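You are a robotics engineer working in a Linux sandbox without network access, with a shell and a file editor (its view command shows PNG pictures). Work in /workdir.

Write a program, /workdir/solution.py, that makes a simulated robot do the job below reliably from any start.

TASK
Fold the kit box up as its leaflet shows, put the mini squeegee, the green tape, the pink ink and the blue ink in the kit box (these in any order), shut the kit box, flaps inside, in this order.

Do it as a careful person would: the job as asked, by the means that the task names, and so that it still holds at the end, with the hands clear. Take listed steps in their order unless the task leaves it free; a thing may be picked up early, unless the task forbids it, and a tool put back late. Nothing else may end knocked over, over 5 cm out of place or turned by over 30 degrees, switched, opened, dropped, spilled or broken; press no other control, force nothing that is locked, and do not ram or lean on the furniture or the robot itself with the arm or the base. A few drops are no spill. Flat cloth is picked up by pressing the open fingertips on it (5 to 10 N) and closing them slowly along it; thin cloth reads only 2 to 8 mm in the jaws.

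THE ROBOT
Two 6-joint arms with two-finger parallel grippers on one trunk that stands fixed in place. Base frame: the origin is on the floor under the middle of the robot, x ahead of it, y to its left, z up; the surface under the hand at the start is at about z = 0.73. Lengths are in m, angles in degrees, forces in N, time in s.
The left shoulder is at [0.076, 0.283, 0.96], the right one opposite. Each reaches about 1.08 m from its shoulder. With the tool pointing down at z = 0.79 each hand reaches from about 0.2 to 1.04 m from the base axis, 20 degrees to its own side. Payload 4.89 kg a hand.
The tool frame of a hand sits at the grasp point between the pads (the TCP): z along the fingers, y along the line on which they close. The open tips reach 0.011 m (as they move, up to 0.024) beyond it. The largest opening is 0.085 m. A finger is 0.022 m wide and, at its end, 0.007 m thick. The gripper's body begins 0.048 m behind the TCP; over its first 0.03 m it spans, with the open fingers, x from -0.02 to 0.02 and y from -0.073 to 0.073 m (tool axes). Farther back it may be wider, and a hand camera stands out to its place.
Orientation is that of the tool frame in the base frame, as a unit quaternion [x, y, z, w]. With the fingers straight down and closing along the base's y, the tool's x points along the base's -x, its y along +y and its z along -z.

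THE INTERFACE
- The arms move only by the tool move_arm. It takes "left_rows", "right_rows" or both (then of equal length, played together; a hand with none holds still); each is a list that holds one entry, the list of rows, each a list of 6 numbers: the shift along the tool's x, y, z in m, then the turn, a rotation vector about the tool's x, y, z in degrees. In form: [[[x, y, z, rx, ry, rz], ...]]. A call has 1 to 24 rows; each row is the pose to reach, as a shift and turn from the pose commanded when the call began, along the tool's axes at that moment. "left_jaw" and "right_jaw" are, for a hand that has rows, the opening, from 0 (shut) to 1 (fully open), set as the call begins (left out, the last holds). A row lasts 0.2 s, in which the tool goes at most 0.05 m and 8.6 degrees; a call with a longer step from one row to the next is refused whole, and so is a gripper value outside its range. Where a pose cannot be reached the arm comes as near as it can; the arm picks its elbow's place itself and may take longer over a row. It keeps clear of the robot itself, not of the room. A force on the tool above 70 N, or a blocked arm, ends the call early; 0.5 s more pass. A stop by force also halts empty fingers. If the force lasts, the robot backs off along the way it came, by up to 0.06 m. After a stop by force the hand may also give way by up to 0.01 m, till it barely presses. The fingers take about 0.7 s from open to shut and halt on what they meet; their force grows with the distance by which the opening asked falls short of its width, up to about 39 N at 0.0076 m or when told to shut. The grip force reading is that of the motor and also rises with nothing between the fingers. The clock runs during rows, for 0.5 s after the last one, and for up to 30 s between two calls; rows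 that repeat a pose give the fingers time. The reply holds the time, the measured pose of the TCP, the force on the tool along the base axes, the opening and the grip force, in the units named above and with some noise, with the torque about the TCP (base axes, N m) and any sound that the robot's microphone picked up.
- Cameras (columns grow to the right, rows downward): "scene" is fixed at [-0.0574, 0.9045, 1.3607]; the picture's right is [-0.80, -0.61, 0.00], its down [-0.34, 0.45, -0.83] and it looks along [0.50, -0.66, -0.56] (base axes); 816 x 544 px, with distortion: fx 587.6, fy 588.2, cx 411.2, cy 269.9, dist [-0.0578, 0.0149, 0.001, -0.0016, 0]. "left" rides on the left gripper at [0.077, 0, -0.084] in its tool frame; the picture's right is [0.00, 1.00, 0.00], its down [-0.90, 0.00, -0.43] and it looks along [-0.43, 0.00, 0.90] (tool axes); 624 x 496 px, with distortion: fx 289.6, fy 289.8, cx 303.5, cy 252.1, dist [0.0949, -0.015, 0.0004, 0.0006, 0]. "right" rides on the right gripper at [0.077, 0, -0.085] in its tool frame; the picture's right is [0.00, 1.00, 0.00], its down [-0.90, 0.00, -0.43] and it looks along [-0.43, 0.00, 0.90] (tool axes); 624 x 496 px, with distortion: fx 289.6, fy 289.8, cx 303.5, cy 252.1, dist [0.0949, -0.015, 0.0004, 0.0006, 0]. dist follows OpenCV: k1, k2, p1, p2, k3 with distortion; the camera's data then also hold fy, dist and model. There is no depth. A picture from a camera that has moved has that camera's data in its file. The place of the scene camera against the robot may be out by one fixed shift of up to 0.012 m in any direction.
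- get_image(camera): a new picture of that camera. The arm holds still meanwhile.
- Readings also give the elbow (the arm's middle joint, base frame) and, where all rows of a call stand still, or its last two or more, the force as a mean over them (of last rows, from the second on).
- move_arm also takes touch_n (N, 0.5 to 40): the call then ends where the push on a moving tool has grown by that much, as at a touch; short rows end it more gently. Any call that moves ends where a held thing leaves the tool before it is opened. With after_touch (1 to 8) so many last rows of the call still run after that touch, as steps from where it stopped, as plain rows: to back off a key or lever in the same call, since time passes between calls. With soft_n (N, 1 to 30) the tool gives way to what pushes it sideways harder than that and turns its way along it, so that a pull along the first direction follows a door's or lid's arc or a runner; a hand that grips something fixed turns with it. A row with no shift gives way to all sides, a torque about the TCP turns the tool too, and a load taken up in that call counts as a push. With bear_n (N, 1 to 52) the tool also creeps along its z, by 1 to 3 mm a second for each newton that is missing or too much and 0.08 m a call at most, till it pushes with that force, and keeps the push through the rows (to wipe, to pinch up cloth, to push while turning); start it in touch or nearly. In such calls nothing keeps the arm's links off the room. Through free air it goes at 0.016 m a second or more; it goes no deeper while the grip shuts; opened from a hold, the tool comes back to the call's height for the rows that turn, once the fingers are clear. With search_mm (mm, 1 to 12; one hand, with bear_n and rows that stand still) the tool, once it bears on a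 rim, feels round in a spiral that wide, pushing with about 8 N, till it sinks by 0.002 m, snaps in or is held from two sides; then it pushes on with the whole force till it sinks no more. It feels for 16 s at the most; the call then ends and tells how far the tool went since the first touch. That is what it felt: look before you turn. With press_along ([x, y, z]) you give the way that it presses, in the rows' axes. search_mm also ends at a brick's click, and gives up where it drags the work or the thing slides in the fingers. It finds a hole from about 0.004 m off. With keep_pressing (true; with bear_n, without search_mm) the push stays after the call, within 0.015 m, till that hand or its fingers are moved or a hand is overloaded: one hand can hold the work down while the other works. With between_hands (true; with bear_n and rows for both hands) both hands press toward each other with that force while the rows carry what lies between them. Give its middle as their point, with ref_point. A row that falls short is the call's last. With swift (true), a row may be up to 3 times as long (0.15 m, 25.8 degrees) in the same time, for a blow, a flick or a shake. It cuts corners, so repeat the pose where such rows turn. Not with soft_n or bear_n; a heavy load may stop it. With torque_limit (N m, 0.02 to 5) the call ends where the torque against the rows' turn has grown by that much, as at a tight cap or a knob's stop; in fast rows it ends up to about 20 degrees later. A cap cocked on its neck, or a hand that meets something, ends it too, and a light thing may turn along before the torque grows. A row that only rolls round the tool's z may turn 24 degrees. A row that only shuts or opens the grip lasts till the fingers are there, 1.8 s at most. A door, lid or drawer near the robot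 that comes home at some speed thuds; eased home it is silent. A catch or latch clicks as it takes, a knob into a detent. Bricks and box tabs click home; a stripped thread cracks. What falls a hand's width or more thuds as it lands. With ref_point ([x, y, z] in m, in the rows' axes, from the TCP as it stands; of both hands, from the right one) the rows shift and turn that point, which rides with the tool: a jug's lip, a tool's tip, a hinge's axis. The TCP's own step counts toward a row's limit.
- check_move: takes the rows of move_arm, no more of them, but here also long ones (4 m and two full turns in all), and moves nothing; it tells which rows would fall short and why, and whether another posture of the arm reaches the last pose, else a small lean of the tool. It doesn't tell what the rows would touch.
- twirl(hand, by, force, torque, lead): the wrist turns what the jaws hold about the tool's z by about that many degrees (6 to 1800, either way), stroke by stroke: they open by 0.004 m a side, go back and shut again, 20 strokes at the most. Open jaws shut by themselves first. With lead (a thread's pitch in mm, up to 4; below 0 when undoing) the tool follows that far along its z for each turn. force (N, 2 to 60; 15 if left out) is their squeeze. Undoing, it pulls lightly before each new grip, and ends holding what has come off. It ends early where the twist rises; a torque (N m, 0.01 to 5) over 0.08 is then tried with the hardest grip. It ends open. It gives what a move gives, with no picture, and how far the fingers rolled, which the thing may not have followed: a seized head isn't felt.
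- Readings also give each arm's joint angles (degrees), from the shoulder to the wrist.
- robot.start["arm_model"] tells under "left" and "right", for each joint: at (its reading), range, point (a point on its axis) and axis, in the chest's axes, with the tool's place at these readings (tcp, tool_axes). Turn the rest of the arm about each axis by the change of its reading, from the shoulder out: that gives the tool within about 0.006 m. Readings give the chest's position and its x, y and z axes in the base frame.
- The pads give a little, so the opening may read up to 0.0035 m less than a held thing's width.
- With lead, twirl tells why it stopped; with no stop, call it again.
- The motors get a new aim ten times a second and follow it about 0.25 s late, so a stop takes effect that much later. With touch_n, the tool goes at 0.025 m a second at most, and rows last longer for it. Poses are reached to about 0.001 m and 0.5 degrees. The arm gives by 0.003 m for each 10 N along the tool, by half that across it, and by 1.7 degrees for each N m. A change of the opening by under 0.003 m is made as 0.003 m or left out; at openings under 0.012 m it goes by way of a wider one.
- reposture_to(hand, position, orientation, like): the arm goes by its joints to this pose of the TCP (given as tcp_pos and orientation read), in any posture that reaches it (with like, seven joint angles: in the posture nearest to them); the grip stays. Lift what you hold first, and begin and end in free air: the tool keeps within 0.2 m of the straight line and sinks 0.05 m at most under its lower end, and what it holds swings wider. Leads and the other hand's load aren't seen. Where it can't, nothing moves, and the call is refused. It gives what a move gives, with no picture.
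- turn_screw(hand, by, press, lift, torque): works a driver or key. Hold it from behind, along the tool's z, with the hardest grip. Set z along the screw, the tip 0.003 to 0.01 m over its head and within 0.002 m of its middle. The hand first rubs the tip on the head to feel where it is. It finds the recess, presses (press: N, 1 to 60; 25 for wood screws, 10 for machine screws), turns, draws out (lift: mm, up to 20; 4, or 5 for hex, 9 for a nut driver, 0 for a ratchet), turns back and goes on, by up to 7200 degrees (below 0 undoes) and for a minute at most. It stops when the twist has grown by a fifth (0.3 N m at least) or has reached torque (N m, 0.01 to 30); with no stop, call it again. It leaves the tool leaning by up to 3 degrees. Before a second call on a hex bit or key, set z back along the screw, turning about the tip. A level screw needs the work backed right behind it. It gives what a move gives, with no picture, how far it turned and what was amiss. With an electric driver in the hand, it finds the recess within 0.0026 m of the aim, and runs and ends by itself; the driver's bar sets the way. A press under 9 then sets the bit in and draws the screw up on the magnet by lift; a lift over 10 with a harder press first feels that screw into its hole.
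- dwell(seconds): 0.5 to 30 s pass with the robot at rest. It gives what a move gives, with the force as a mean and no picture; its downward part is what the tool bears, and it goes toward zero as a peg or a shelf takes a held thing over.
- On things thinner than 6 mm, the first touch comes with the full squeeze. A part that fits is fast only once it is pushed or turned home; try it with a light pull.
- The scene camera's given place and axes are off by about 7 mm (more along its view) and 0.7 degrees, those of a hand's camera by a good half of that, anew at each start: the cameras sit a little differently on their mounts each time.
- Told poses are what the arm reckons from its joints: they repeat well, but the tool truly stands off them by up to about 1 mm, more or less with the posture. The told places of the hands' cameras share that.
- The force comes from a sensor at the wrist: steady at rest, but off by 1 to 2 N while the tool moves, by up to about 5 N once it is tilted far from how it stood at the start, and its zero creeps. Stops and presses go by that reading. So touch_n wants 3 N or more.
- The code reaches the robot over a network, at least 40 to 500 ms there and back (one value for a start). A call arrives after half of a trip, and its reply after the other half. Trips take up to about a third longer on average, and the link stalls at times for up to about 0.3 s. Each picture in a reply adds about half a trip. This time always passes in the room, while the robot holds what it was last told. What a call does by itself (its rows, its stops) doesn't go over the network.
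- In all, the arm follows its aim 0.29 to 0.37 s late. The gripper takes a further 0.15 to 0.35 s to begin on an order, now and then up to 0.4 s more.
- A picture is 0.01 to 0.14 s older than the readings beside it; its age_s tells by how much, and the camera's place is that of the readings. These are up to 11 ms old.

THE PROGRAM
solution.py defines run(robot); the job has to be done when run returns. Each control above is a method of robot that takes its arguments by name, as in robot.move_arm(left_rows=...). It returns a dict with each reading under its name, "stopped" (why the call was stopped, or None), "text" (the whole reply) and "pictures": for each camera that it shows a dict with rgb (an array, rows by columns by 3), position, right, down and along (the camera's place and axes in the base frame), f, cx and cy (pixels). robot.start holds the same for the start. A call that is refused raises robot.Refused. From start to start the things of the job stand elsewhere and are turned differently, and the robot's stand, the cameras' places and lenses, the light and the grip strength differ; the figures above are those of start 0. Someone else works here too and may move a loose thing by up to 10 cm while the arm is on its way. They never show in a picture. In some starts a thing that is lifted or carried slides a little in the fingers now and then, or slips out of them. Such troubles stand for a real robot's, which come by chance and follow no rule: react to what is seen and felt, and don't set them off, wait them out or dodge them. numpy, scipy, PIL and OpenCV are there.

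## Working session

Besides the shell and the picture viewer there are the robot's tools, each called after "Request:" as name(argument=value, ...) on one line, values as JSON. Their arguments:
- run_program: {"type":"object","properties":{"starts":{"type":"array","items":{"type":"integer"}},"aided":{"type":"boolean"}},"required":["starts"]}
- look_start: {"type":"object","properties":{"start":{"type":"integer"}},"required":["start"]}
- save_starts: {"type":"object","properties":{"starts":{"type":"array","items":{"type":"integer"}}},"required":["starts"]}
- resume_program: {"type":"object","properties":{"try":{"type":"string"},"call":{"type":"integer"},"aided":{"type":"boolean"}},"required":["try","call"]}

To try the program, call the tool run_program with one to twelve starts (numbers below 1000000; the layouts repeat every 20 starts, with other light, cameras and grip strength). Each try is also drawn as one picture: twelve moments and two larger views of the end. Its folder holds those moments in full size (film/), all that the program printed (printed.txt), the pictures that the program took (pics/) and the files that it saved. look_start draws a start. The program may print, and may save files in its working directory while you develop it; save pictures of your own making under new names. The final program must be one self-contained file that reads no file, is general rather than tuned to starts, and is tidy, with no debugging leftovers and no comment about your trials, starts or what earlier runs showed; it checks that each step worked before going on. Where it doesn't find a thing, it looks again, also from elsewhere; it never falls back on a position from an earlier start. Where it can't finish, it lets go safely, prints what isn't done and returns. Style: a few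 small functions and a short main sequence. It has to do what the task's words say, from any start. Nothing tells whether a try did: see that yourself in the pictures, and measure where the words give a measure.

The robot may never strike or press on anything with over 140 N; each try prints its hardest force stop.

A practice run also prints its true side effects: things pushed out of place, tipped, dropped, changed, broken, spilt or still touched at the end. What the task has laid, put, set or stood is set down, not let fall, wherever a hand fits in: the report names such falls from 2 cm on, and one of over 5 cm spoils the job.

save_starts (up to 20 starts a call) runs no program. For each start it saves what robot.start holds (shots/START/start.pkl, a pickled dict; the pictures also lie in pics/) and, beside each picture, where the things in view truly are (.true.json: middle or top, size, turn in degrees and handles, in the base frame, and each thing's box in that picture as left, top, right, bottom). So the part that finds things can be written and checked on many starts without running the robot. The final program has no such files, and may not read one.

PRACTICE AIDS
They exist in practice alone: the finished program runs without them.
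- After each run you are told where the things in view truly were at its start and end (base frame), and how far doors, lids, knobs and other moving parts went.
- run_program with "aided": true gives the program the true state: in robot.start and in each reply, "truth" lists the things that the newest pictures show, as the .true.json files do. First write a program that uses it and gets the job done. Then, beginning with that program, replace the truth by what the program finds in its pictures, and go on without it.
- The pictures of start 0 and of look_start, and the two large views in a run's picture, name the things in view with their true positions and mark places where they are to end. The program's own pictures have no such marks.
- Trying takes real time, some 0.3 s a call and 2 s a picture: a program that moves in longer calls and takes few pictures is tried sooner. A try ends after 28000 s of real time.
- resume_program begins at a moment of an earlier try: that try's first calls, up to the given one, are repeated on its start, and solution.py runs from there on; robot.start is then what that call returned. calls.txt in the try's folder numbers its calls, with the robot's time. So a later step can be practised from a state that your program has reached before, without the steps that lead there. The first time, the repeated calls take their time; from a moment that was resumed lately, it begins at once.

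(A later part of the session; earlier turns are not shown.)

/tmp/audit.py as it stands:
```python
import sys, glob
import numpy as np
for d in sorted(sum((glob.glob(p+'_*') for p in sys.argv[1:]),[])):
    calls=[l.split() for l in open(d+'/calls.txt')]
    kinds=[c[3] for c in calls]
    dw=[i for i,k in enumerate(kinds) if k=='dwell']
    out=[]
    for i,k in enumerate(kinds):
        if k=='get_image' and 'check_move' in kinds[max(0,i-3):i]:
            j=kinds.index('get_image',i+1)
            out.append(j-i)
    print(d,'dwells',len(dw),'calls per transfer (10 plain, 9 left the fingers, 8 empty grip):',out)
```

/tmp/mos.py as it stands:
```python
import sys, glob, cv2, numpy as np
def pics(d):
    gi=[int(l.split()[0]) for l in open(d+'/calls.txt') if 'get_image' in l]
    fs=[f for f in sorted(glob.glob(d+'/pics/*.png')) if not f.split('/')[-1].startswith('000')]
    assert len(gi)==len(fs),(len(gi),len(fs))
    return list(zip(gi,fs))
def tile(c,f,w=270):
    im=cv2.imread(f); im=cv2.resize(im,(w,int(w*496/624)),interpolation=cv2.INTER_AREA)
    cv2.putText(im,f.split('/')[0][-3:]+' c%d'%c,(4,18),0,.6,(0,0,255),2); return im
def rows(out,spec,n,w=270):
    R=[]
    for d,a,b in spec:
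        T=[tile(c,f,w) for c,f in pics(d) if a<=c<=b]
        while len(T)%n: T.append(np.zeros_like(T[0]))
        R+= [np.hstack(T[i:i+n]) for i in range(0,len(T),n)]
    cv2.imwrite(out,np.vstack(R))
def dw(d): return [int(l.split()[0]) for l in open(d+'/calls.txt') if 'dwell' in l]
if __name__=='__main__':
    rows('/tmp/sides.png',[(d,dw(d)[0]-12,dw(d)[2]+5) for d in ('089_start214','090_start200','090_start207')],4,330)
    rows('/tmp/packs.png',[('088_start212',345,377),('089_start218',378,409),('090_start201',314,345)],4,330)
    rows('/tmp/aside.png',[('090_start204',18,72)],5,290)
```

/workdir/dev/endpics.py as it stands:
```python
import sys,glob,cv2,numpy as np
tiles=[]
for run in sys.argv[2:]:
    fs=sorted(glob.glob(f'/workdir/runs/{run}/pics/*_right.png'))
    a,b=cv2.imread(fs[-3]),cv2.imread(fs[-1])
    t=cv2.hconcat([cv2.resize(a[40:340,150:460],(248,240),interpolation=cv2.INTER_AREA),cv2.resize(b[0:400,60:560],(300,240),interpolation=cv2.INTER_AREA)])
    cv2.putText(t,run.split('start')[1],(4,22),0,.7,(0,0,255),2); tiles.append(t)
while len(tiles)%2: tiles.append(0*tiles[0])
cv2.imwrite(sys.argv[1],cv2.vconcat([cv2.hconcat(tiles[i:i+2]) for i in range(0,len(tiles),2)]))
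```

Request:
run_program(starts=[220,222,225,226,227,229,230,232,234,236])

```text
start 220: the program ran to its end; ended at 797 s after 390 calls; force stops 0; side effects: none; picture: runs/099_start220/film.png
truly, at the start (base frame, m): kit box middle [0.509, 0.303, 0.731], turned 7.0 degrees; mini squeegee middle [0.4, 0.052, 0.739], turned 3.0 degrees; kit box inside top [0.509, 0.305, 0.733], turned 7.0 degrees; green tape middle [0.333, -0.276, 0.739], turned -151.0 degrees; pink ink middle [0.477, -0.145, 0.744], turned 95.0 degrees; blue ink middle [0.64, -0.037, 0.744], turned 37.0 degrees; kit box right side middle [0.619, 0.317, 0.731], turned to 0.0 degrees (shut 90.0, open 0.0); kit box front wall middle [0.524, 0.188, 0.731], turned to -0.0 degrees (shut 90.0, open 0.0); kit box right front ear middle [0.634, 0.2, 0.731], turned to -0.0 degrees (shut 90.0, open 0.0); box leaflet middle [0.789, 0.256, 0.863], turned -94.0 degrees; kit box wall top middle [0.528, 0.161, 0.731], turned to -0.0 degrees (shut 90.0, open 0.0); kit box back wall middle [0.495, 0.418, 0.731], turned to -0.0 degrees (shut 90.0, open 0.0); kit box right back ear middle [0.604, 0.431, 0.731], turned to 0.0 degrees (shut 90.0, open 0.0); kit box left side middle [0.4, 0.289, 0.731], turned to 0.0 degrees (shut 90.0, open 0.0); kit box inner wall middle [0.531, 0.134, 0.731], turned to 0.0 degrees (shut 90.0, open 0.0); kit box left front ear middle [0.415, 0.172, 0.731], turned to -0.0 degrees (shut 90.0, open 0.0)
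truly, at the end (base frame, m): kit box middle [0.398, 0.025, 0.731], turned 0.0 degrees; mini squeegee middle [0.423, 0.002, 0.742], turned 89.0 degrees; kit box inside top [0.398, 0.027, 0.733], turned 0.0 degrees; pink ink middle [0.438, 0.071, 0.747], turned 110.0 degrees; blue ink middle [0.359, -0.001, 0.747], turned 52.0 degrees; kit box lid middle [0.398, 0.032, 0.777], turned to 94.1 degrees (shut 90.0, open 0.0); kit box wall top middle [0.398, -0.064, 0.78], turned to 85.0 degrees (shut 90.0, open 0.0); kit box left lid wing middle [0.317, 0.03, 0.758], turned to 93.9 degrees (shut 90.0, open 0.0); kit box back wall middle [0.399, 0.118, 0.756], turned to 87.5 degrees (shut 90.0, open 0.0); kit box left side middle [0.312, 0.025, 0.756], turned to 89.5 degrees (shut 90.0, open 0.0); kit box right lid wing middle [0.48, 0.029, 0.758], turned to 90.3 degrees (shut 90.0, open 0.0); kit box left back ear middle [0.339, 0.114, 0.756], turned to 89.4 degrees (shut 90.0, open 0.0); kit box right side middle [0.485, 0.024, 0.756], turned to 90.1 degrees (shut 90.0, open 0.0); kit box right back ear middle [0.458, 0.113, 0.755], turned to 89.7 degrees (shut 90.0, open 0.0); kit box lid flap middle [0.398, -0.055, 0.755], turned to 85.4 degrees (shut 90.0, open 0.0); kit box inner wall middle [0.398, -0.06, 0.756], turned to 94.4 degrees (shut 90.0, open 0.0)
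truly, parts that move: kit box right side turns from 90 (shut) to 0 (open) degrees: 0 at the start, 0 to 140.8 on the way, 90.1 at the end; kit box front wall turns from 90 (shut) to 0 (open) degrees: -0 at the start, -0.1 to 91 on the way, 89.4 at the end; kit box right front ear turns from 90 (shut) to 0 (open) degrees: -0 at the start, -13.2 to 159 on the way, 89.6 at the end; kit box wall top turns from 90 (shut) to 0 (open) degrees: -0 at the start, -0.1 to 90.8 on the way, 85 at the end; kit box back wall turns from 90 (shut) to 0 (open) degrees: -0 at the start, -1.8 to 87.5 on the way, 87.5 at the end; kit box right back ear turns from 90 (shut) to 0 (open) degrees: 0 at the start, -13.1 to 163.8 on the way, 89.7 at the end; kit box left side turns from 90 (shut) to 0 (open) degrees: 0 at the start, 0 to 141.4 on the way, 89.5 at the end; kit box inner wall turns from 90 (shut) to 0 (open) degrees: 0 at the start, 0 to 145.8 on the way, 94.4 at the end
The kit box is folded, packed and shut.

start 222: the program ran to its end; ended at 838 s after 365 calls; force stops 0; side effects: none; picture: runs/099_start222/film.png
truly, at the start (base frame, m): kit box middle [0.511, 0.113, 0.731], turned -7.0 degrees; mini squeegee middle [0.566, -0.229, 0.739], turned -43.0 degrees; kit box inside top [0.511, 0.114, 0.733], turned -7.0 degrees; green tape middle [0.467, -0.24, 0.739], turned -103.0 degrees; pink ink middle [0.553, -0.32, 0.744], turned -2.0 degrees; blue ink middle [0.384, -0.219, 0.744], turned -11.0 degrees; letter i block middle [0.605, -0.45, 0.742], turned -110.0 degrees; letter p block middle [0.495, -0.455, 0.742], turned -78.0 degrees; kit box right side middle [0.62, 0.099, 0.731], turned to 0.0 degrees (shut 90.0, open 0.0); box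 leaflet middle [0.827, 0.088, 0.863], turned -77.0 degrees; kit box right front ear middle [0.606, -0.018, 0.731], turned to -0.0 degrees (shut 90.0, open 0.0); kit box right back ear middle [0.635, 0.213, 0.731], turned to 0.0 degrees (shut 90.0, open 0.0); kit box front wall middle [0.496, -0.002, 0.731], turned to -0.0 degrees (shut 90.0, open 0.0); kit box wall top middle [0.493, -0.029, 0.731], turned to -0.0 degrees (shut 90.0, open 0.0); kit box back wall middle [0.525, 0.227, 0.731], turned to -0.0 degrees (shut 90.0, open 0.0); kit box inner wall middle [0.49, -0.056, 0.731], turned to 0.0 degrees (shut 90.0, open 0.0)
truly, at the end (base frame, m): kit box middle [0.397, 0.026, 0.731], turned 0.0 degrees; kit box inside top [0.397, 0.028, 0.733], turned 0.0 degrees; kit box lid middle [0.397, 0.033, 0.777], turned to 94.3 degrees (shut 90.0, open 0.0); kit box wall top middle [0.396, -0.062, 0.78], turned to 86.1 degrees (shut 90.0, open 0.0); kit box left lid wing middle [0.316, 0.031, 0.758], turned to 93.6 degrees (shut 90.0, open 0.0); kit box back wall middle [0.398, 0.119, 0.756], turned to 87.5 degrees (shut 90.0, open 0.0); kit box left side middle [0.311, 0.027, 0.756], turned to 91.2 degrees (shut 90.0, open 0.0); kit box right lid wing middle [0.479, 0.03, 0.758], turned to 89.9 degrees (shut 90.0, open 0.0); kit box left back ear middle [0.339, 0.115, 0.755], turned to 90.0 degrees (shut 90.0, open 0.0); kit box right side middle [0.483, 0.025, 0.756], turned to 91.2 degrees (shut 90.0, open 0.0); kit box right back ear middle [0.457, 0.114, 0.755], turned to 90.3 degrees (shut 90.0, open 0.0); kit box inner wall middle [0.396, -0.059, 0.756], turned to 93.4 degrees (shut 90.0, open 0.0); kit box lid flap middle [0.396, -0.054, 0.754], turned to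 84.9 degrees (shut 90.0, open 0.0); kit box front wall middle [0.396, -0.066, 0.756], turned to 89.4 degrees (shut 90.0, open 0.0); kit box left front ear middle [0.34, -0.062, 0.755], turned to 89.6 degrees (shut 90.0, open 0.0); kit box right front ear middle [0.453, -0.063, 0.755], turned to 89.6 degrees (shut 90.0, open 0.0)
truly, parts that move: kit box right side turns from 90 (shut) to 0 (open) degrees: 0 at the start, 0 to 141.4 on the way, 91.2 at the end; kit box right front ear turns from 90 (shut) to 0 (open) degrees: -0 at the start, -14.2 to 158.1 on the way, 89.6 at the end; kit box right back ear turns from 90 (shut) to 0 (open) degrees: 0 at the start, -14.2 to 165 on the way, 90.3 at the end; kit box front wall turns from 90 (shut) to 0 (open) degrees: -0 at the start, -0.1 to 91.4 on the way, 89.4 at the end; kit box wall top turns from 90 (shut) to 0 (open) degrees: -0 at the start, -0 to 92.7 on the way, 86.1 at the end; kit box back wall turns from 90 (shut) to 0 (open) degrees: -0 at the start, -2 to 87.5 on the way, 87.5 at the end; kit box inner wall turns from 90 (shut) to 0 (open) degrees: 0 at the start, 0 to 148.3 on the way, 93.4 at the end; kit box lid flap turns from 90 (shut) to 0 (open) degrees: 0 at the start, 0 to 104.2 on the way, 84.9 at the end
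The kit box is folded, packed and shut.

start 225: the program ran to its end; ended at 785 s after 401 calls; force stops 0; side effects: none; picture: runs/099_start225/film.png
truly, at the start (base frame, m): kit box middle [0.399, 0.189, 0.731], turned 13.0 degrees; mini squeegee middle [0.629, -0.044, 0.739], turned 59.0 degrees; kit box inside top [0.398, 0.191, 0.733], turned 13.0 degrees; green tape middle [0.413, -0.08, 0.739], turned -153.0 degrees; pink ink middle [0.545, -0.213, 0.744], turned 178.0 degrees; blue ink middle [0.408, -0.182, 0.744], turned -2.0 degrees; box leaflet middle [0.784, 0.273, 0.863], turned -103.0 degrees; type leaflet middle [0.764, -0.56, 0.863], turned -90.0 degrees; letter i block middle [0.555, -0.3, 0.742], turned -110.0 degrees; kit box right side middle [0.507, 0.214, 0.731], turned to 0.0 degrees (shut 90.0, open 0.0); kit box right back ear middle [0.48, 0.327, 0.731], turned to 0.0 degrees (shut 90.0, open 0.0); letter p block middle [0.445, -0.305, 0.742], turned -78.0 degrees; kit box right front ear middle [0.533, 0.1, 0.731], turned to -0.0 degrees (shut 90.0, open 0.0); kit box right lid wing middle [0.445, 0.436, 0.731], turned to 0.0 degrees (shut 90.0, open 0.0); kit box back wall middle [0.373, 0.302, 0.731], turned to -0.0 degrees (shut 90.0, open 0.0); kit box front wall middle [0.425, 0.077, 0.731], turned to -0.0 degrees (shut 90.0, open 0.0)
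truly, at the end (base frame, m): kit box middle [0.397, 0.027, 0.731], turned 0.0 degrees; mini squeegee middle [0.422, 0.002, 0.742], turned 89.0 degrees; kit box inside top [0.397, 0.029, 0.733], turned 0.0 degrees; green tape middle [0.374, 0.073, 0.742], turned -123.0 degrees; pink ink middle [0.438, 0.074, 0.747], turned -149.0 degrees; blue ink middle [0.359, 0.0, 0.747], turned 12.0 degrees; kit box lid middle [0.397, 0.034, 0.776], turned to 94.6 degrees (shut 90.0, open 0.0); kit box wall top middle [0.397, -0.062, 0.78], turned to 84.9 degrees (shut 90.0, open 0.0); kit box left lid wing middle [0.317, 0.032, 0.757], turned to 93.5 degrees (shut 90.0, open 0.0); kit box back wall middle [0.398, 0.119, 0.756], turned to 87.5 degrees (shut 90.0, open 0.0); kit box left side middle [0.311, 0.027, 0.756], turned to 91.2 degrees (shut 90.0, open 0.0); kit box left back ear middle [0.339, 0.116, 0.755], turned to 89.5 degrees (shut 90.0, open 0.0); kit box right lid wing middle [0.479, 0.031, 0.757], turned to 90.1 degrees (shut 90.0, open 0.0); kit box right side middle [0.483, 0.026, 0.756], turned to 91.0 degrees (shut 90.0, open 0.0); kit box right back ear middle [0.457, 0.115, 0.755], turned to 89.5 degrees (shut 90.0, open 0.0); kit box inner wall middle [0.397, -0.058, 0.756], turned to 94.3 degrees (shut 90.0, open 0.0)
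truly, parts that move: kit box right side turns from 90 (shut) to 0 (open) degrees: 0 at the start, 0 to 141.2 on the way, 91 at the end; kit box right back ear turns from 90 (shut) to 0 (open) degrees: 0 at the start, -13.9 to 165.7 on the way, 89.5 at the end; kit box right front ear turns from 90 (shut) to 0 (open) degrees: -0 at the start, -14 to 157.1 on the way, 89.6 at the end; kit box right lid wing turns from 90 (shut) to 0 (open) degrees: 0 at the start, 0 to 160.2 on the way, 90.1 at the end; kit box back wall turns from 90 (shut) to 0 (open) degrees: -0 at the start, -1.9 to 87.5 on the way, 87.5 at the end; kit box front wall turns from 90 (shut) to 0 (open) degrees: -0 at the start, -0.1 to 91.1 on the way, 89.4 at the end; kit box lid flap turns from 90 (shut) to 0 (open) degrees: 0 at the start, 0 to 106.1 on the way, 85.1 at the end; kit box lid turns from 90 (shut) to 0 (open) degrees: 0 at the start, -1.3 to 94.7 on the way, 94.6 at the end
The kit box is folded, packed and shut.

start 226: the program ran to its end; ended at 979 s after 400 calls; force stops 0; side effects: none; picture: runs/099_start226/film.png
truly, at the start (base frame, m): kit box middle [0.483, 0.152, 0.731], turned -12.0 degrees; mini squeegee middle [0.351, -0.18, 0.739], turned 89.0 degrees; kit box inside top [0.483, 0.153, 0.733], turned -12.0 degrees; green tape middle [0.308, -0.063, 0.739], turned -10.0 degrees; pink ink middle [0.57, -0.193, 0.744], turned -43.0 degrees; blue ink middle [0.384, -0.081, 0.744], turned -11.0 degrees; box leaflet middle [0.806, 0.105, 0.863], turned -93.0 degrees; kit box right side middle [0.591, 0.129, 0.731], turned to 0.0 degrees (shut 90.0, open 0.0); letter i block middle [0.555, -0.35, 0.742], turned -110.0 degrees; kit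 box right back ear middle [0.615, 0.242, 0.731], turned to 0.0 degrees (shut 90.0, open 0.0); kit box right front ear middle [0.567, 0.014, 0.731], turned to -0.0 degrees (shut 90.0, open 0.0); kit box back wall middle [0.507, 0.265, 0.731], turned to -0.0 degrees (shut 90.0, open 0.0); letter p block middle [0.445, -0.355, 0.742], turned -78.0 degrees; kit box right lid wing middle [0.629, 0.355, 0.731], turned to 0.0 degrees (shut 90.0, open 0.0); kit box front wall middle [0.459, 0.038, 0.731], turned to -0.0 degrees (shut 90.0, open 0.0); kit box wall top middle [0.453, 0.011, 0.731], turned to -0.0 degrees (shut 90.0, open 0.0)
truly, at the end (base frame, m): kit box middle [0.397, 0.027, 0.731], turned 0.0 degrees; mini squeegee middle [0.423, 0.004, 0.742], turned 89.0 degrees; kit box inside top [0.397, 0.029, 0.733], turned 0.0 degrees; green tape middle [0.374, 0.074, 0.742], turned 35.0 degrees; pink ink middle [0.438, 0.074, 0.747], turned 32.0 degrees; blue ink middle [0.358, 0.001, 0.747], turned 19.0 degrees; kit box lid middle [0.397, 0.034, 0.776], turned to 94.5 degrees (shut 90.0, open 0.0); kit box wall top middle [0.397, -0.061, 0.78], turned to 85.0 degrees (shut 90.0, open 0.0); kit box left lid wing middle [0.316, 0.032, 0.757], turned to 93.8 degrees (shut 90.0, open 0.0); kit box back wall middle [0.397, 0.12, 0.756], turned to 87.6 degrees (shut 90.0, open 0.0); kit box left side middle [0.311, 0.027, 0.756], turned to 91.2 degrees (shut 90.0, open 0.0); kit box right lid wing middle [0.479, 0.032, 0.757], turned to 90.3 degrees (shut 90.0, open 0.0); kit box left back ear middle [0.338, 0.115, 0.755], turned to 90.7 degrees (shut 90.0, open 0.0); kit box right side middle [0.483, 0.027, 0.756], turned to 90.3 degrees (shut 90.0, open 0.0);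 kit box right back ear middle [0.456, 0.115, 0.755], turned to 90.4 degrees (shut 90.0, open 0.0); kit box inner wall middle [0.397, -0.058, 0.756], turned to 94.8 degrees (shut 90.0, open 0.0)
truly, parts that move: kit box right side turns from 90 (shut) to 0 (open) degrees: 0 at the start, 0 to 140.8 on the way, 90.3 at the end; kit box right back ear turns from 90 (shut) to 0 (open) degrees: 0 at the start, -13.1 to 163.5 on the way, 90.4 at the end; kit box right front ear turns from 90 (shut) to 0 (open) degrees: -0 at the start, -13.1 to 157.4 on the way, 89.6 at the end; kit box back wall turns from 90 (shut) to 0 (open) degrees: -0 at the start, -2 to 87.6 on the way, 87.6 at the end; kit box right lid wing turns from 90 (shut) to 0 (open) degrees: 0 at the start, 0 to 160.4 on the way, 90.3 at the end; kit box front wall turns from 90 (shut) to 0 (open) degrees: -0 at the start, -0.1 to 91.1 on the way, 89.5 at the end; kit box wall top turns from 90 (shut) to 0 (open) degrees: -0 at the start, -0 to 91.1 on the way, 85 at the end; kit box lid flap turns from 90 (shut) to 0 (open) degrees: 0 at the start, 0 to 109.3 on the way, 84.4 at the end
The kit box is folded, packed and shut.

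start 227: the program ran to its end; ended at 785 s after 384 calls; force stops 0; side effects: none; picture: runs/099_start227/film.png
truly, at the start (base frame, m): kit box middle [0.388, 0.268, 0.731], turned 16.0 degrees; mini squeegee middle [0.646, 0.089, 0.739], turned 174.0 degrees; kit box inside top [0.388, 0.27, 0.733], turned 16.0 degrees; green tape middle [0.589, -0.102, 0.739], turned -109.0 degrees; pink ink middle [0.389, -0.011, 0.744], turned 143.0 degrees; blue ink middle [0.353, -0.14, 0.744], turned 52.0 degrees; box leaflet middle [0.714, 0.391, 0.863], turned -87.0 degrees; kit box right side middle [0.495, 0.298, 0.731], turned to 0.0 degrees (shut 90.0, open 0.0); kit box right back ear middle [0.464, 0.409, 0.731], turned to 0.0 degrees (shut 90.0, open 0.0); kit box right front ear middle [0.526, 0.185, 0.731], turned to -0.0 degrees (shut 90.0, open 0.0); letter i block middle [0.555, -0.25, 0.742], turned -110.0 degrees; kit box back wall middle [0.357, 0.38, 0.731], turned to -0.0 degrees (shut 90.0, open 0.0); kit box right lid wing middle [0.424, 0.516, 0.731], turned to 0.0 degrees (shut 90.0, open 0.0); letter p block middle [0.445, -0.255, 0.742], turned -78.0 degrees; kit box front wall middle [0.42, 0.157, 0.731], turned to -0.0 degrees (shut 90.0, open 0.0); kit box wall top middle [0.427, 0.13, 0.731], turned to -0.0 degrees (shut 90.0, open 0.0)
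truly, at the end (base frame, m): kit box middle [0.397, 0.026, 0.731], turned 0.0 degrees; mini squeegee middle [0.421, 0.002, 0.742], turned -90.0 degrees; kit box inside top [0.397, 0.027, 0.733], turned 0.0 degrees; green tape middle [0.374, 0.074, 0.742], turned -78.0 degrees; pink ink middle [0.44, 0.073, 0.747], turned 171.0 degrees; blue ink middle [0.357, 0.0, 0.747], turned 81.0 degrees; kit box lid middle [0.397, 0.033, 0.776], turned to 94.6 degrees (shut 90.0, open 0.0); kit box wall top middle [0.396, -0.063, 0.78], turned to 84.1 degrees (shut 90.0, open 0.0); kit box left lid wing middle [0.316, 0.031, 0.757], turned to 92.9 degrees (shut 90.0, open 0.0); kit box back wall middle [0.397, 0.118, 0.756], turned to 87.5 degrees (shut 90.0, open 0.0); kit box left side middle [0.311, 0.026, 0.756], turned to 91.2 degrees (shut 90.0, open 0.0); kit box left back ear middle [0.338, 0.114, 0.755], turned to 89.5 degrees (shut 90.0, open 0.0); kit box right lid wing middle [0.479, 0.03, 0.757], turned to 90.0 degrees (shut 90.0, open 0.0); kit box right side middle [0.483, 0.025, 0.756], turned to 91.3 degrees (shut 90.0, open 0.0); kit box right back ear middle [0.456, 0.114, 0.755], turned to 89.5 degrees (shut 90.0, open 0.0); kit box inner wall middle [0.396, -0.059, 0.757], turned to 95.2 degrees (shut 90.0, open 0.0)
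truly, parts that move: kit box right side turns from 90 (shut) to 0 (open) degrees: 0 at the start, 0 to 141.3 on the way, 91.3 at the end; kit box right back ear turns from 90 (shut) to 0 (open) degrees: 0 at the start, -14.2 to 163.9 on the way, 89.5 at the end; kit box right front ear turns from 90 (shut) to 0 (open) degrees: -0 at the start, -14.2 to 157.4 on the way, 89.6 at the end; kit box back wall turns from 90 (shut) to 0 (open) degrees: -0 at the start, -1.6 to 87.5 on the way, 87.5 at the end; kit box right lid wing turns from 90 (shut) to 0 (open) degrees: 0 at the start, 0 to 161.3 on the way, 90 at the end; kit box front wall turns from 90 (shut) to 0 (open) degrees: -0 at the start, -0.1 to 91.1 on the way, 89.4 at the end; kit box wall top turns from 90 (shut) to 0 (open) degrees: -0 at the start, -0 to 90.9 on the way, 84.1 at the end; kit box inner wall turns from 90 (shut) to 0 (open) degrees: 0 at the start, 0 to 149.6 on the way, 95.2 at the end
The kit box is folded, packed and shut.

start 229: the program ran to its end; ended at 900 s after 394 calls; force stops 0; side effects: none; picture: runs/099_start229/film.png
truly, at the start (base frame, m): kit box middle [0.474, 0.107, 0.731], turned -29.0 degrees; mini squeegee middle [0.585, -0.179, 0.739], turned -146.0 degrees; kit box inside top [0.474, 0.109, 0.733], turned -29.0 degrees; green tape middle [0.414, -0.168, 0.739], turned 115.0 degrees; pink ink middle [0.607, -0.353, 0.744], turned -147.0 degrees; blue ink middle [0.435, -0.333, 0.744], turned 115.0 degrees; letter i block middle [0.605, -0.45, 0.742], turned -110.0 degrees; letter p block middle [0.495, -0.455, 0.742], turned -78.0 degrees; leaf block middle [0.395, -0.56, 0.742], turned -10.0 degrees; kit box right side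 middle [0.571, 0.055, 0.731], turned to 0.0 degrees (shut 90.0, open 0.0); kit box right back ear middle [0.626, 0.156, 0.731], turned to 0.0 degrees (shut 90.0, open 0.0); kit box back wall middle [0.529, 0.209, 0.731], turned to -0.0 degrees (shut 90.0, open 0.0); kit box right front ear middle [0.515, -0.049, 0.731], turned to -0.0 degrees (shut 90.0, open 0.0); kit box front wall middle [0.418, 0.006, 0.731], turned to -0.0 degrees (shut 90.0, open 0.0); letter n block middle [0.39, -0.68, 0.742], turned -82.0 degrees; type leaflet middle [0.814, -0.71, 0.863], turned -90.0 degrees
truly, at the end (base frame, m): kit box middle [0.401, 0.028, 0.731], turned -1.0 degrees; mini squeegee middle [0.423, 0.002, 0.742], turned -91.0 degrees; kit box inside top [0.401, 0.03, 0.733], turned -1.0 degrees; kit box lid middle [0.401, 0.035, 0.778], turned to 93.7 degrees (shut 90.0, open 0.0); kit box wall top middle [0.399, -0.061, 0.78], turned to 85.9 degrees (shut 90.0, open 0.0); kit box left lid wing middle [0.32, 0.033, 0.759], turned to 93.2 degrees (shut 90.0, open 0.0); kit box back wall middle [0.402, 0.12, 0.756], turned to 87.4 degrees (shut 90.0, open 0.0); kit box left side middle [0.315, 0.029, 0.756], turned to 91.1 degrees (shut 90.0, open 0.0); kit box right lid wing middle [0.483, 0.031, 0.759], turned to 90.2 degrees (shut 90.0, open 0.0); kit box left back ear middle [0.343, 0.117, 0.755], turned to 89.5 degrees (shut 90.0, open 0.0); kit box lid flap middle [0.4, -0.052, 0.756], turned to 85.7 degrees (shut 90.0, open 0.0); kit box right side middle [0.487, 0.027, 0.756], turned to 90.0 degrees (shut 90.0, open 0.0); kit box right back ear middle [0.461, 0.115, 0.755], turned to 89.4 degrees (shut 90.0, open 0.0); kit box inner wall middle [0.399, -0.057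, 0.756], turned to 93.4 degrees (shut 90.0, open 0.0); kit box front wall middle [0.399, -0.064, 0.756], turned to 89.4 degrees (shut 90.0, open 0.0); kit box left front ear middle [0.343, -0.06, 0.755], turned to 89.6 degrees (shut 90.0, open 0.0)
truly, parts that move: kit box right side turns from 90 (shut) to 0 (open) degrees: 0 at the start, 0 to 140.9 on the way, 90 at the end; kit box right back ear turns from 90 (shut) to 0 (open) degrees: 0 at the start, -13.2 to 161.8 on the way, 89.4 at the end; kit box back wall turns from 90 (shut) to 0 (open) degrees: -0 at the start, -2.1 to 87.4 on the way, 87.4 at the end; kit box right front ear turns from 90 (shut) to 0 (open) degrees: -0 at the start, -13.2 to 158.3 on the way, 89.6 at the end; kit box front wall turns from 90 (shut) to 0 (open) degrees: -0 at the start, -0.1 to 91.1 on the way, 89.4 at the end; kit box wall top turns from 90 (shut) to 0 (open) degrees: -0 at the start, -0.1 to 92.3 on the way, 85.9 at the end; kit box left lid wing turns from 90 (shut) to 0 (open) degrees: 0 at the start, 0 to 159.1 on the way, 93.2 at the end; kit box lid flap turns from 90 (shut) to 0 (open) degrees: 0 at the start, 0 to 107.9 on the way, 85.7 at the end
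The kit box is folded, packed and shut.

start 230: the program ran to its end; ended at 776 s after 370 calls; force stops 0; side effects: none; picture: runs/099_start230/film.png
truly, at the start (base frame, m): kit box middle [0.38, 0.193, 0.731], turned -17.0 degrees; mini squeegee middle [0.472, -0.065, 0.739], turned 100.0 degrees; kit box inside top [0.38, 0.195, 0.733], turned -17.0 degrees; green tape middle [0.514, -0.235, 0.739], turned -103.0 degrees; pink ink middle [0.557, -0.143, 0.744], turned -56.0 degrees; blue ink middle [0.637, 0.009, 0.744], turned 163.0 degrees; box leaflet middle [0.768, 0.337, 0.863], turned -108.0 degrees; kit box right back ear middle [0.518, 0.272, 0.731], turned to 0.0 degrees (shut 90.0, open 0.0); kit box right side middle [0.486, 0.162, 0.731], turned to 0.0 degrees (shut 90.0, open 0.0); kit box right lid wing middle [0.542, 0.385, 0.731], turned to 0.0 degrees (shut 90.0, open 0.0); letter i block middle [0.555, -0.3, 0.742], turned -110.0 degrees; kit box back wall middle [0.413, 0.304, 0.731], turned to -0.0 degrees (shut 90.0, open 0.0); type leaflet middle [0.764, -0.56, 0.863], turned -90.0 degrees; kit box lid middle [0.444, 0.41, 0.731], turned to 0.0 degrees (shut 90.0, open 0.0); kit box right front ear middle [0.452, 0.049, 0.731], turned to -0.0 degrees (shut 90.0, open 0.0); letter p block middle [0.445, -0.305, 0.742], turned -78.0 degrees
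truly, at the end (base frame, m): kit box middle [0.398, 0.028, 0.731], turned -1.0 degrees; mini squeegee middle [0.421, 0.003, 0.742], turned 89.0 degrees; kit box inside top [0.398, 0.03, 0.733], turned -1.0 degrees; green tape middle [0.374, 0.075, 0.742], turned -89.0 degrees; pink ink middle [0.439, 0.073, 0.747], turned 4.0 degrees; kit box lid middle [0.398, 0.035, 0.777], turned to 94.3 degrees (shut 90.0, open 0.0); kit box wall top middle [0.397, -0.06, 0.78], turned to 83.9 degrees (shut 90.0, open 0.0); kit box left lid wing middle [0.317, 0.034, 0.758], turned to 92.9 degrees (shut 90.0, open 0.0); kit box back wall middle [0.399, 0.121, 0.756], turned to 87.5 degrees (shut 90.0, open 0.0); kit box left side middle [0.311, 0.029, 0.756], turned to 89.9 degrees (shut 90.0, open 0.0); kit box left back ear middle [0.339, 0.117, 0.756], turned to 89.4 degrees (shut 90.0, open 0.0); kit box right lid wing middle [0.48, 0.032, 0.758], turned to 90.1 degrees (shut 90.0, open 0.0); kit box right side middle [0.484, 0.027, 0.756], turned to 90.6 degrees (shut 90.0, open 0.0); kit box right back ear middle [0.458, 0.116, 0.755], turned to 89.5 degrees (shut 90.0, open 0.0); kit box inner wall middle [0.397, -0.057, 0.757], turned to 95.5 degrees (shut 90.0, open 0.0); kit box lid flap middle [0.397, -0.052, 0.755], turned to 85.1 degrees (shut 90.0, open 0.0)
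truly, parts that move: kit box right back ear turns from 90 (shut) to 0 (open) degrees: 0 at the start, -14.4 to 164.5 on the way, 89.5 at the end; kit box right side turns from 90 (shut) to 0 (open) degrees: 0 at the start, 0 to 141.4 on the way, 90.6 at the end; kit box right lid wing turns from 90 (shut) to 0 (open) degrees: 0 at the start, 0 to 159.2 on the way, 90.1 at the end; kit box back wall turns from 90 (shut) to 0 (open) degrees: -0 at the start, -1.9 to 87.5 on the way, 87.5 at the end; kit box lid turns from 90 (shut) to 0 (open) degrees: 0 at the start, -1.3 to 94.3 on the way, 94.3 at the end; kit box right front ear turns from 90 (shut) to 0 (open) degrees: -0 at the start, -14.4 to 158.5 on the way, 89.6 at the end; kit box lid flap turns from 90 (shut) to 0 (open) degrees: 0 at the start, 0 to 108.4 on the way, 85.1 at the end; kit box left lid wing turns from 90 (shut) to 0 (open) degrees: 0 at the start, 0 to 159.1 on the way, 92.9 at the end
The kit box is folded, packed and shut.

start 232: the program ran to its end; ended at 832 s after 402 calls; force stops 0; side effects: none; picture: runs/099_start232/film.png
truly, at the start (base frame, m): kit box middle [0.472, 0.274, 0.731], turned 29.0 degrees; mini squeegee middle [0.529, -0.238, 0.739], turned 167.0 degrees; kit box inside top [0.471, 0.275, 0.733], turned 29.0 degrees; green tape middle [0.531, -0.022, 0.739], turned -57.0 degrees; pink ink middle [0.659, -0.07, 0.744], turned -13.0 degrees; blue ink middle [0.375, 0.007, 0.744], turned -104.0 degrees; box leaflet middle [0.75, 0.256, 0.863], turned -79.0 degrees; kit box right side middle [0.569, 0.327, 0.731], turned to 0.0 degrees (shut 90.0, open 0.0); kit box right front ear middle [0.626, 0.224, 0.731], turned to -0.0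 degrees (shut 90.0, open 0.0); kit box right back ear middle [0.513, 0.428, 0.731], turned to 0.0 degrees (shut 90.0, open 0.0); kit box front wall middle [0.528, 0.172, 0.731], turned to -0.0 degrees (shut 90.0, open 0.0); kit box wall top middle [0.541, 0.148, 0.731], turned to -0.0 degrees (shut 90.0, open 0.0); kit box back wall middle [0.416, 0.375, 0.731], turned to -0.0 degrees (shut 90.0, open 0.0); kit box inner wall middle [0.554, 0.125, 0.731], turned to 0.0 degrees (shut 90.0, open 0.0); letter i block middle [0.555, -0.35, 0.742], turned -110.0 degrees; kit box left side middle [0.375, 0.22, 0.731], turned to 0.0 degrees (shut 90.0, open 0.0)
truly, at the end (base frame, m): kit box middle [0.399, 0.026, 0.731], turned -1.0 degrees; kit box inside top [0.399, 0.028, 0.733], turned -1.0 degrees; green tape middle [0.376, 0.073, 0.742], turned -58.0 degrees; kit box lid middle [0.399, 0.033, 0.777], turned to 94.3 degrees (shut 90.0, open 0.0); kit box wall top middle [0.398, -0.062, 0.78], turned to 84.9 degrees (shut 90.0, open 0.0); kit box left lid wing middle [0.318, 0.032, 0.758], turned to 93.1 degrees (shut 90.0, open 0.0); kit box back wall middle [0.4, 0.119, 0.756], turned to 87.5 degrees (shut 90.0, open 0.0); kit box left side middle [0.313, 0.028, 0.756], turned to 91.2 degrees (shut 90.0, open 0.0); kit box right lid wing middle [0.481, 0.03, 0.758], turned to 90.0 degrees (shut 90.0, open 0.0); kit box left back ear middle [0.341, 0.116, 0.755], turned to 89.5 degrees (shut 90.0, open 0.0); kit box right side middle [0.485, 0.025, 0.756], turned to 90.3 degrees (shut 90.0, open 0.0); kit box inner wall middle [0.398, -0.058, 0.756], turned to 94.6 degrees (shut 90.0, open 0.0); kit box right back ear middle [0.459, 0.114, 0.755], turned to 89.4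 degrees (shut 90.0, open 0.0); kit box lid flap middle [0.398, -0.054, 0.754], turned to 84.9 degrees (shut 90.0, open 0.0); kit box front wall middle [0.398, -0.065, 0.756], turned to 89.5 degrees (shut 90.0, open 0.0); box leaflet middle [0.75, 0.256, 0.863], turned -79.0 degrees
truly, parts that move: kit box right side turns from 90 (shut) to 0 (open) degrees: 0 at the start, 0 to 141.4 on the way, 90.3 at the end; kit box right front ear turns from 90 (shut) to 0 (open) degrees: -0 at the start, -14.4 to 157.6 on the way, 89.6 at the end; kit box right back ear turns from 90 (shut) to 0 (open) degrees: 0 at the start, -14.4 to 163.8 on the way, 89.4 at the end; kit box front wall turns from 90 (shut) to 0 (open) degrees: -0 at the start, -0.1 to 92.1 on the way, 89.5 at the end; kit box wall top turns from 90 (shut) to 0 (open) degrees: -0 at the start, -0 to 91.3 on the way, 84.9 at the end; kit box back wall turns from 90 (shut) to 0 (open) degrees: -0 at the start, -2 to 87.5 on the way, 87.5 at the end; kit box inner wall turns from 90 (shut) to 0 (open) degrees: 0 at the start, 0 to 144 on the way, 94.6 at the end; kit box left side turns from 90 (shut) to 0 (open) degrees: 0 at the start, 0 to 140.7 on the way, 91.2 at the end
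The kit box is folded, packed and shut.

start 234: the program ran to its end; ended at 880 s after 420 calls; force stops 0; side effects: none; picture: runs/099_start234/film.png
truly, at the start (base frame, m): kit box middle [0.366, 0.242, 0.731], turned -9.0 degrees; mini squeegee middle [0.51, -0.127, 0.739], turned 101.0 degrees; kit box inside top [0.367, 0.244, 0.733], turned -9.0 degrees; green tape middle [0.472, 0.014, 0.739], turned -103.0 degrees; pink ink middle [0.406, -0.134, 0.744], turned -121.0 degrees; blue ink middle [0.321, -0.065, 0.744], turned -130.0 degrees; kit box right back ear middle [0.493, 0.339, 0.731], turned to 0.0 degrees (shut 90.0, open 0.0); kit box right lid wing middle [0.502, 0.453, 0.731], turned to 0.0 degrees (shut 90.0, open 0.0); box leaflet middle [0.734, 0.358, 0.863], turned -84.0 degrees; kit box back wall middle [0.384, 0.357, 0.731], turned to -0.0 degrees (shut 90.0, open 0.0); kit box lid middle [0.402, 0.466, 0.731], turned to 0.0 degrees (shut 90.0, open 0.0); kit box right side middle [0.476, 0.225, 0.731], turned to 0.0 degrees (shut 90.0, open 0.0); letter i block middle [0.555, -0.3, 0.742], turned -110.0 degrees; kit box lid flap middle [0.418, 0.57, 0.731], turned to 0.0 degrees (shut 90.0, open 0.0); kit box left lid wing middle [0.303, 0.485, 0.731], turned to 0.0 degrees (shut 90.0, open 0.0); kit box left back ear middle [0.275, 0.373, 0.731], turned to 0.0 degrees (shut 90.0, open 0.0)
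truly, at the end (base frame, m): kit box middle [0.398, 0.027, 0.731], turned 0.0 degrees; mini squeegee middle [0.422, 0.002, 0.742], turned 90.0 degrees; kit box inside top [0.398, 0.029, 0.733], turned 0.0 degrees; green tape middle [0.375, 0.071, 0.742], turned -75.0 degrees; pink ink middle [0.439, 0.074, 0.747], turned -92.0 degrees; blue ink middle [0.357, 0.001, 0.747], turned -100.0 degrees; kit box lid middle [0.398, 0.034, 0.778], turned to 93.8 degrees (shut 90.0, open 0.0); kit box wall top middle [0.398, -0.062, 0.78], turned to 86.1 degrees (shut 90.0, open 0.0); kit box left lid wing middle [0.317, 0.032, 0.759], turned to 93.9 degrees (shut 90.0, open 0.0); kit box back wall middle [0.399, 0.12, 0.756], turned to 87.5 degrees (shut 90.0, open 0.0); kit box left side middle [0.312, 0.027, 0.756], turned to 91.2 degrees (shut 90.0, open 0.0); kit box right lid wing middle [0.48, 0.031, 0.759], turned to 90.3 degrees (shut 90.0, open 0.0); kit box left back ear middle [0.34, 0.116, 0.755], turned to 89.5 degrees (shut 90.0, open 0.0); kit box right side middle [0.484, 0.026, 0.756], turned to 91.2 degrees (shut 90.0, open 0.0); kit box lid flap middle [0.398, -0.053, 0.756], turned to 85.8 degrees (shut 90.0, open 0.0); kit box right back ear middle [0.458, 0.115, 0.755], turned to 89.5 degrees (shut 90.0, open 0.0)
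truly, parts that move: kit box right back ear turns from 90 (shut) to 0 (open) degrees: 0 at the start, -14.5 to 164.1 on the way, 89.5 at the end; kit box right lid wing turns from 90 (shut) to 0 (open) degrees: 0 at the start, 0 to 161.1 on the way, 90.3 at the end; kit box back wall turns from 90 (shut) to 0 (open) degrees: -0 at the start, -2.1 to 87.5 on the way, 87.5 at the end; kit box lid turns from 90 (shut) to 0 (open) degrees: 0 at the start, -1.4 to 93.9 on the way, 93.8 at the end; kit box right side turns from 90 (shut) to 0 (open) degrees: 0 at the start, 0 to 141.5 on the way, 91.2 at the end; kit box lid flap turns from 90 (shut) to 0 (open) degrees: 0 at the start, 0 to 106.7 on the way, 85.8 at the end; kit box left lid wing turns from 90 (shut) to 0 (open) degrees: 0 at the start, 0 to 160.5 on the way, 93.9 at the end; kit box left back ear turns from 90 (shut) to 0 (open) degrees: 0 at the start, -13.6 to 162.8 on the way, 89.5 at the end
The kit box is folded, packed and shut.

start 236: the program ran to its end; ended at 734 s after 369 calls; force stops 0; side effects: none; picture: runs/099_start236/film.png
truly, at the start (base frame, m): kit box middle [0.456, 0.087, 0.731], turned -9.0 degrees; mini squeegee middle [0.379, -0.143, 0.739], turned -94.0 degrees; kit box inside top [0.456, 0.089, 0.733], turned -9.0 degrees; green tape middle [0.354, -0.265, 0.739], turned 9.0 degrees; pink ink middle [0.556, -0.155, 0.744], turned -63.0 degrees; blue ink middle [0.307, -0.164, 0.744], turned -99.0 degrees; letter i block middle [0.555, -0.35, 0.742], turned -110.0 degrees; type leaflet middle [0.764, -0.61, 0.863], turned -90.0 degrees; kit box right side middle [0.565, 0.069, 0.731], turned to 0.0 degrees (shut 90.0, open 0.0); kit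 box right back ear middle [0.584, 0.183, 0.731], turned to 0.0 degrees (shut 90.0, open 0.0); letter p block middle [0.445, -0.355, 0.742], turned -78.0 degrees; box leaflet middle [0.789, 0.174, 0.863], turned -80.0 degrees; kit box right front ear middle [0.546, -0.047, 0.731], turned to -0.0 degrees (shut 90.0, open 0.0); kit box back wall middle [0.475, 0.201, 0.731], turned to -0.0 degrees (shut 90.0, open 0.0); kit box front wall middle [0.437, -0.027, 0.731], turned to -0.0 degrees (shut 90.0, open 0.0); kit box wall top middle [0.433, -0.054, 0.731], turned to -0.0 degrees (shut 90.0, open 0.0)
truly, at the end (base frame, m): kit box middle [0.398, 0.026, 0.731], turned -1.0 degrees; mini squeegee middle [0.422, 0.002, 0.742], turned -90.0 degrees; kit box inside top [0.398, 0.028, 0.733], turned -1.0 degrees; pink ink middle [0.439, 0.072, 0.747], turned 10.0 degrees; blue ink middle [0.359, 0.001, 0.747], turned -69.0 degrees; kit box lid middle [0.398, 0.034, 0.776], turned to 94.6 degrees (shut 90.0, open 0.0); kit box wall top middle [0.396, -0.062, 0.78], turned to 84.1 degrees (shut 90.0, open 0.0); kit box left lid wing middle [0.317, 0.032, 0.757], turned to 92.8 degrees (shut 90.0, open 0.0); kit box back wall middle [0.399, 0.119, 0.756], turned to 87.5 degrees (shut 90.0, open 0.0); kit box left side middle [0.312, 0.028, 0.756], turned to 91.2 degrees (shut 90.0, open 0.0); kit box right lid wing middle [0.48, 0.03, 0.757], turned to 90.5 degrees (shut 90.0, open 0.0); kit box left back ear middle [0.34, 0.116, 0.755], turned to 89.5 degrees (shut 90.0, open 0.0); kit box right side middle [0.484, 0.025, 0.756], turned to 90.6 degrees (shut 90.0, open 0.0); kit box right back ear middle [0.458, 0.114, 0.755], turned to 89.5 degrees (shut 90.0, open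 0.0); kit box inner wall middle [0.396, -0.058, 0.757], turned to 95.5 degrees (shut 90.0, open 0.0); kit box lid flap middle [0.397, -0.054, 0.753], turned to 84.4 degrees (shut 90.0, open 0.0)
truly, parts that move: kit box right side turns from 90 (shut) to 0 (open) degrees: 0 at the start, 0 to 141.3 on the way, 90.6 at the end; kit box right back ear turns from 90 (shut) to 0 (open) degrees: 0 at the start, -14.2 to 165.4 on the way, 89.5 at the end; kit box right front ear turns from 90 (shut) to 0 (open) degrees: -0 at the start, -14.2 to 158.8 on the way, 89.6 at the end; kit box back wall turns from 90 (shut) to 0 (open) degrees: -0 at the start, -1.9 to 87.5 on the way, 87.5 at the end; kit box front wall turns from 90 (shut) to 0 (open) degrees: -0 at the start, -0.1 to 91.3 on the way, 89.5 at the end; kit box wall top turns from 90 (shut) to 0 (open) degrees: -0 at the start, -0 to 91 on the way, 84.1 at the end; kit box lid flap turns from 90 (shut) to 0 (open) degrees: 0 at the start, 0 to 102.5 on the way, 84.4 at the end; kit box lid turns from 90 (shut) to 0 (open) degrees: 0 at the start, -1.3 to 94.7 on the way, 94.6 at the end
The kit box is folded, packed and shut.
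```

```bash
cd /workdir/dev && python3 endpics.py /tmp/end_d.png $(cd ../runs; ls -d 099_*) && cd ../runs && python3 /tmp/audit.py 099 | sed 's/calls per transfer (10 plain, 9 left the fingers, 8 empty grip)//'
```

```text
099_start220 dwells 15 : [10, 10, 10, 10, 10]
099_start222 dwells 14 : [10, 10, 10, 10]
099_start225 dwells 14 : [10, 10, 9, 10, 10, 3, 10, 10]
099_start226 dwells 14 : [10, 10, 10, 10, 10, 10]
099_start227 dwells 14 : [10, 10, 10, 10, 10, 10]
099_start229 dwells 15 : [10, 10, 10, 9, 10]
099_start230 dwells 14 : [10, 10, 10, 10, 10]
099_start232 dwells 14 : [10, 10, 10, 10, 10, 10]
099_start234 dwells 14 : [10, 10, 10, 10, 10, 10, 10, 10]
099_start236 dwells 14 : [10, 10, 10, 10, 10]
```

View /tmp/end_d.png

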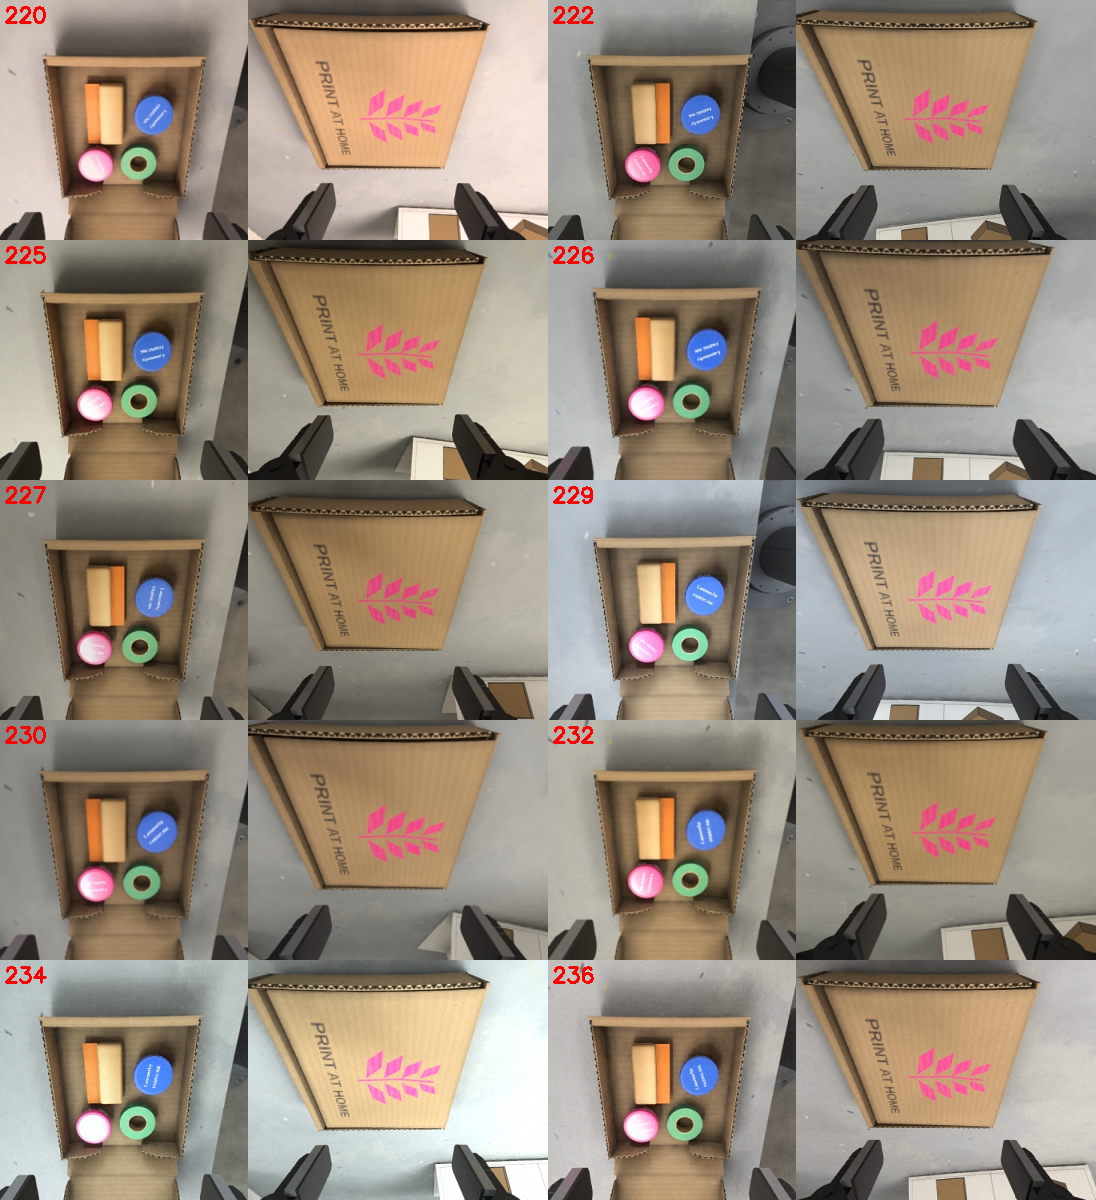

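```bash
cd /workdir/runs && python3 - <<'EOF'
import sys; sys.path.insert(0,'/tmp')
from mos import *
for d in ('099_start220','099_start229','099_start222','099_start226'):
    print(d,dw(d),np.diff(dw(d)).tolist())
EOF
```

```text
099_start220 [68, 82, 96, 103, 109, 119, 129, 201, 207, 220, 234, 259, 275, 289, 381] [14, 14, 7, 6, 10, 10, 72, 6, 13, 14, 25, 16, 14, 92]
099_start229 [53, 71, 78, 84, 94, 104, 177, 183, 196, 214, 232, 257, 273, 287, 385] [18, 7, 6, 10, 10, 73, 6, 13, 18, 18, 25, 16, 14, 98]
099_start222 [52, 70, 77, 83, 93, 103, 180, 186, 199, 217, 242, 258, 272, 356] [18, 7, 6, 10, 10, 77, 6, 13, 18, 25, 16, 14, 84]
099_start226 [100, 114, 121, 127, 137, 147, 219, 225, 238, 252, 277, 293, 307, 391] [14, 7, 6, 10, 10, 72, 6, 13, 14, 25, 16, 14, 84]
```

```bash
cd /workdir/runs && python3 - <<'EOF'
import sys; sys.path.insert(0,'/tmp')
from mos import *
rows('/tmp/rep.png',[('099_start220',55,101),('099_start229',186,237)],4,330)
EOF
```

```text
(no output)
```

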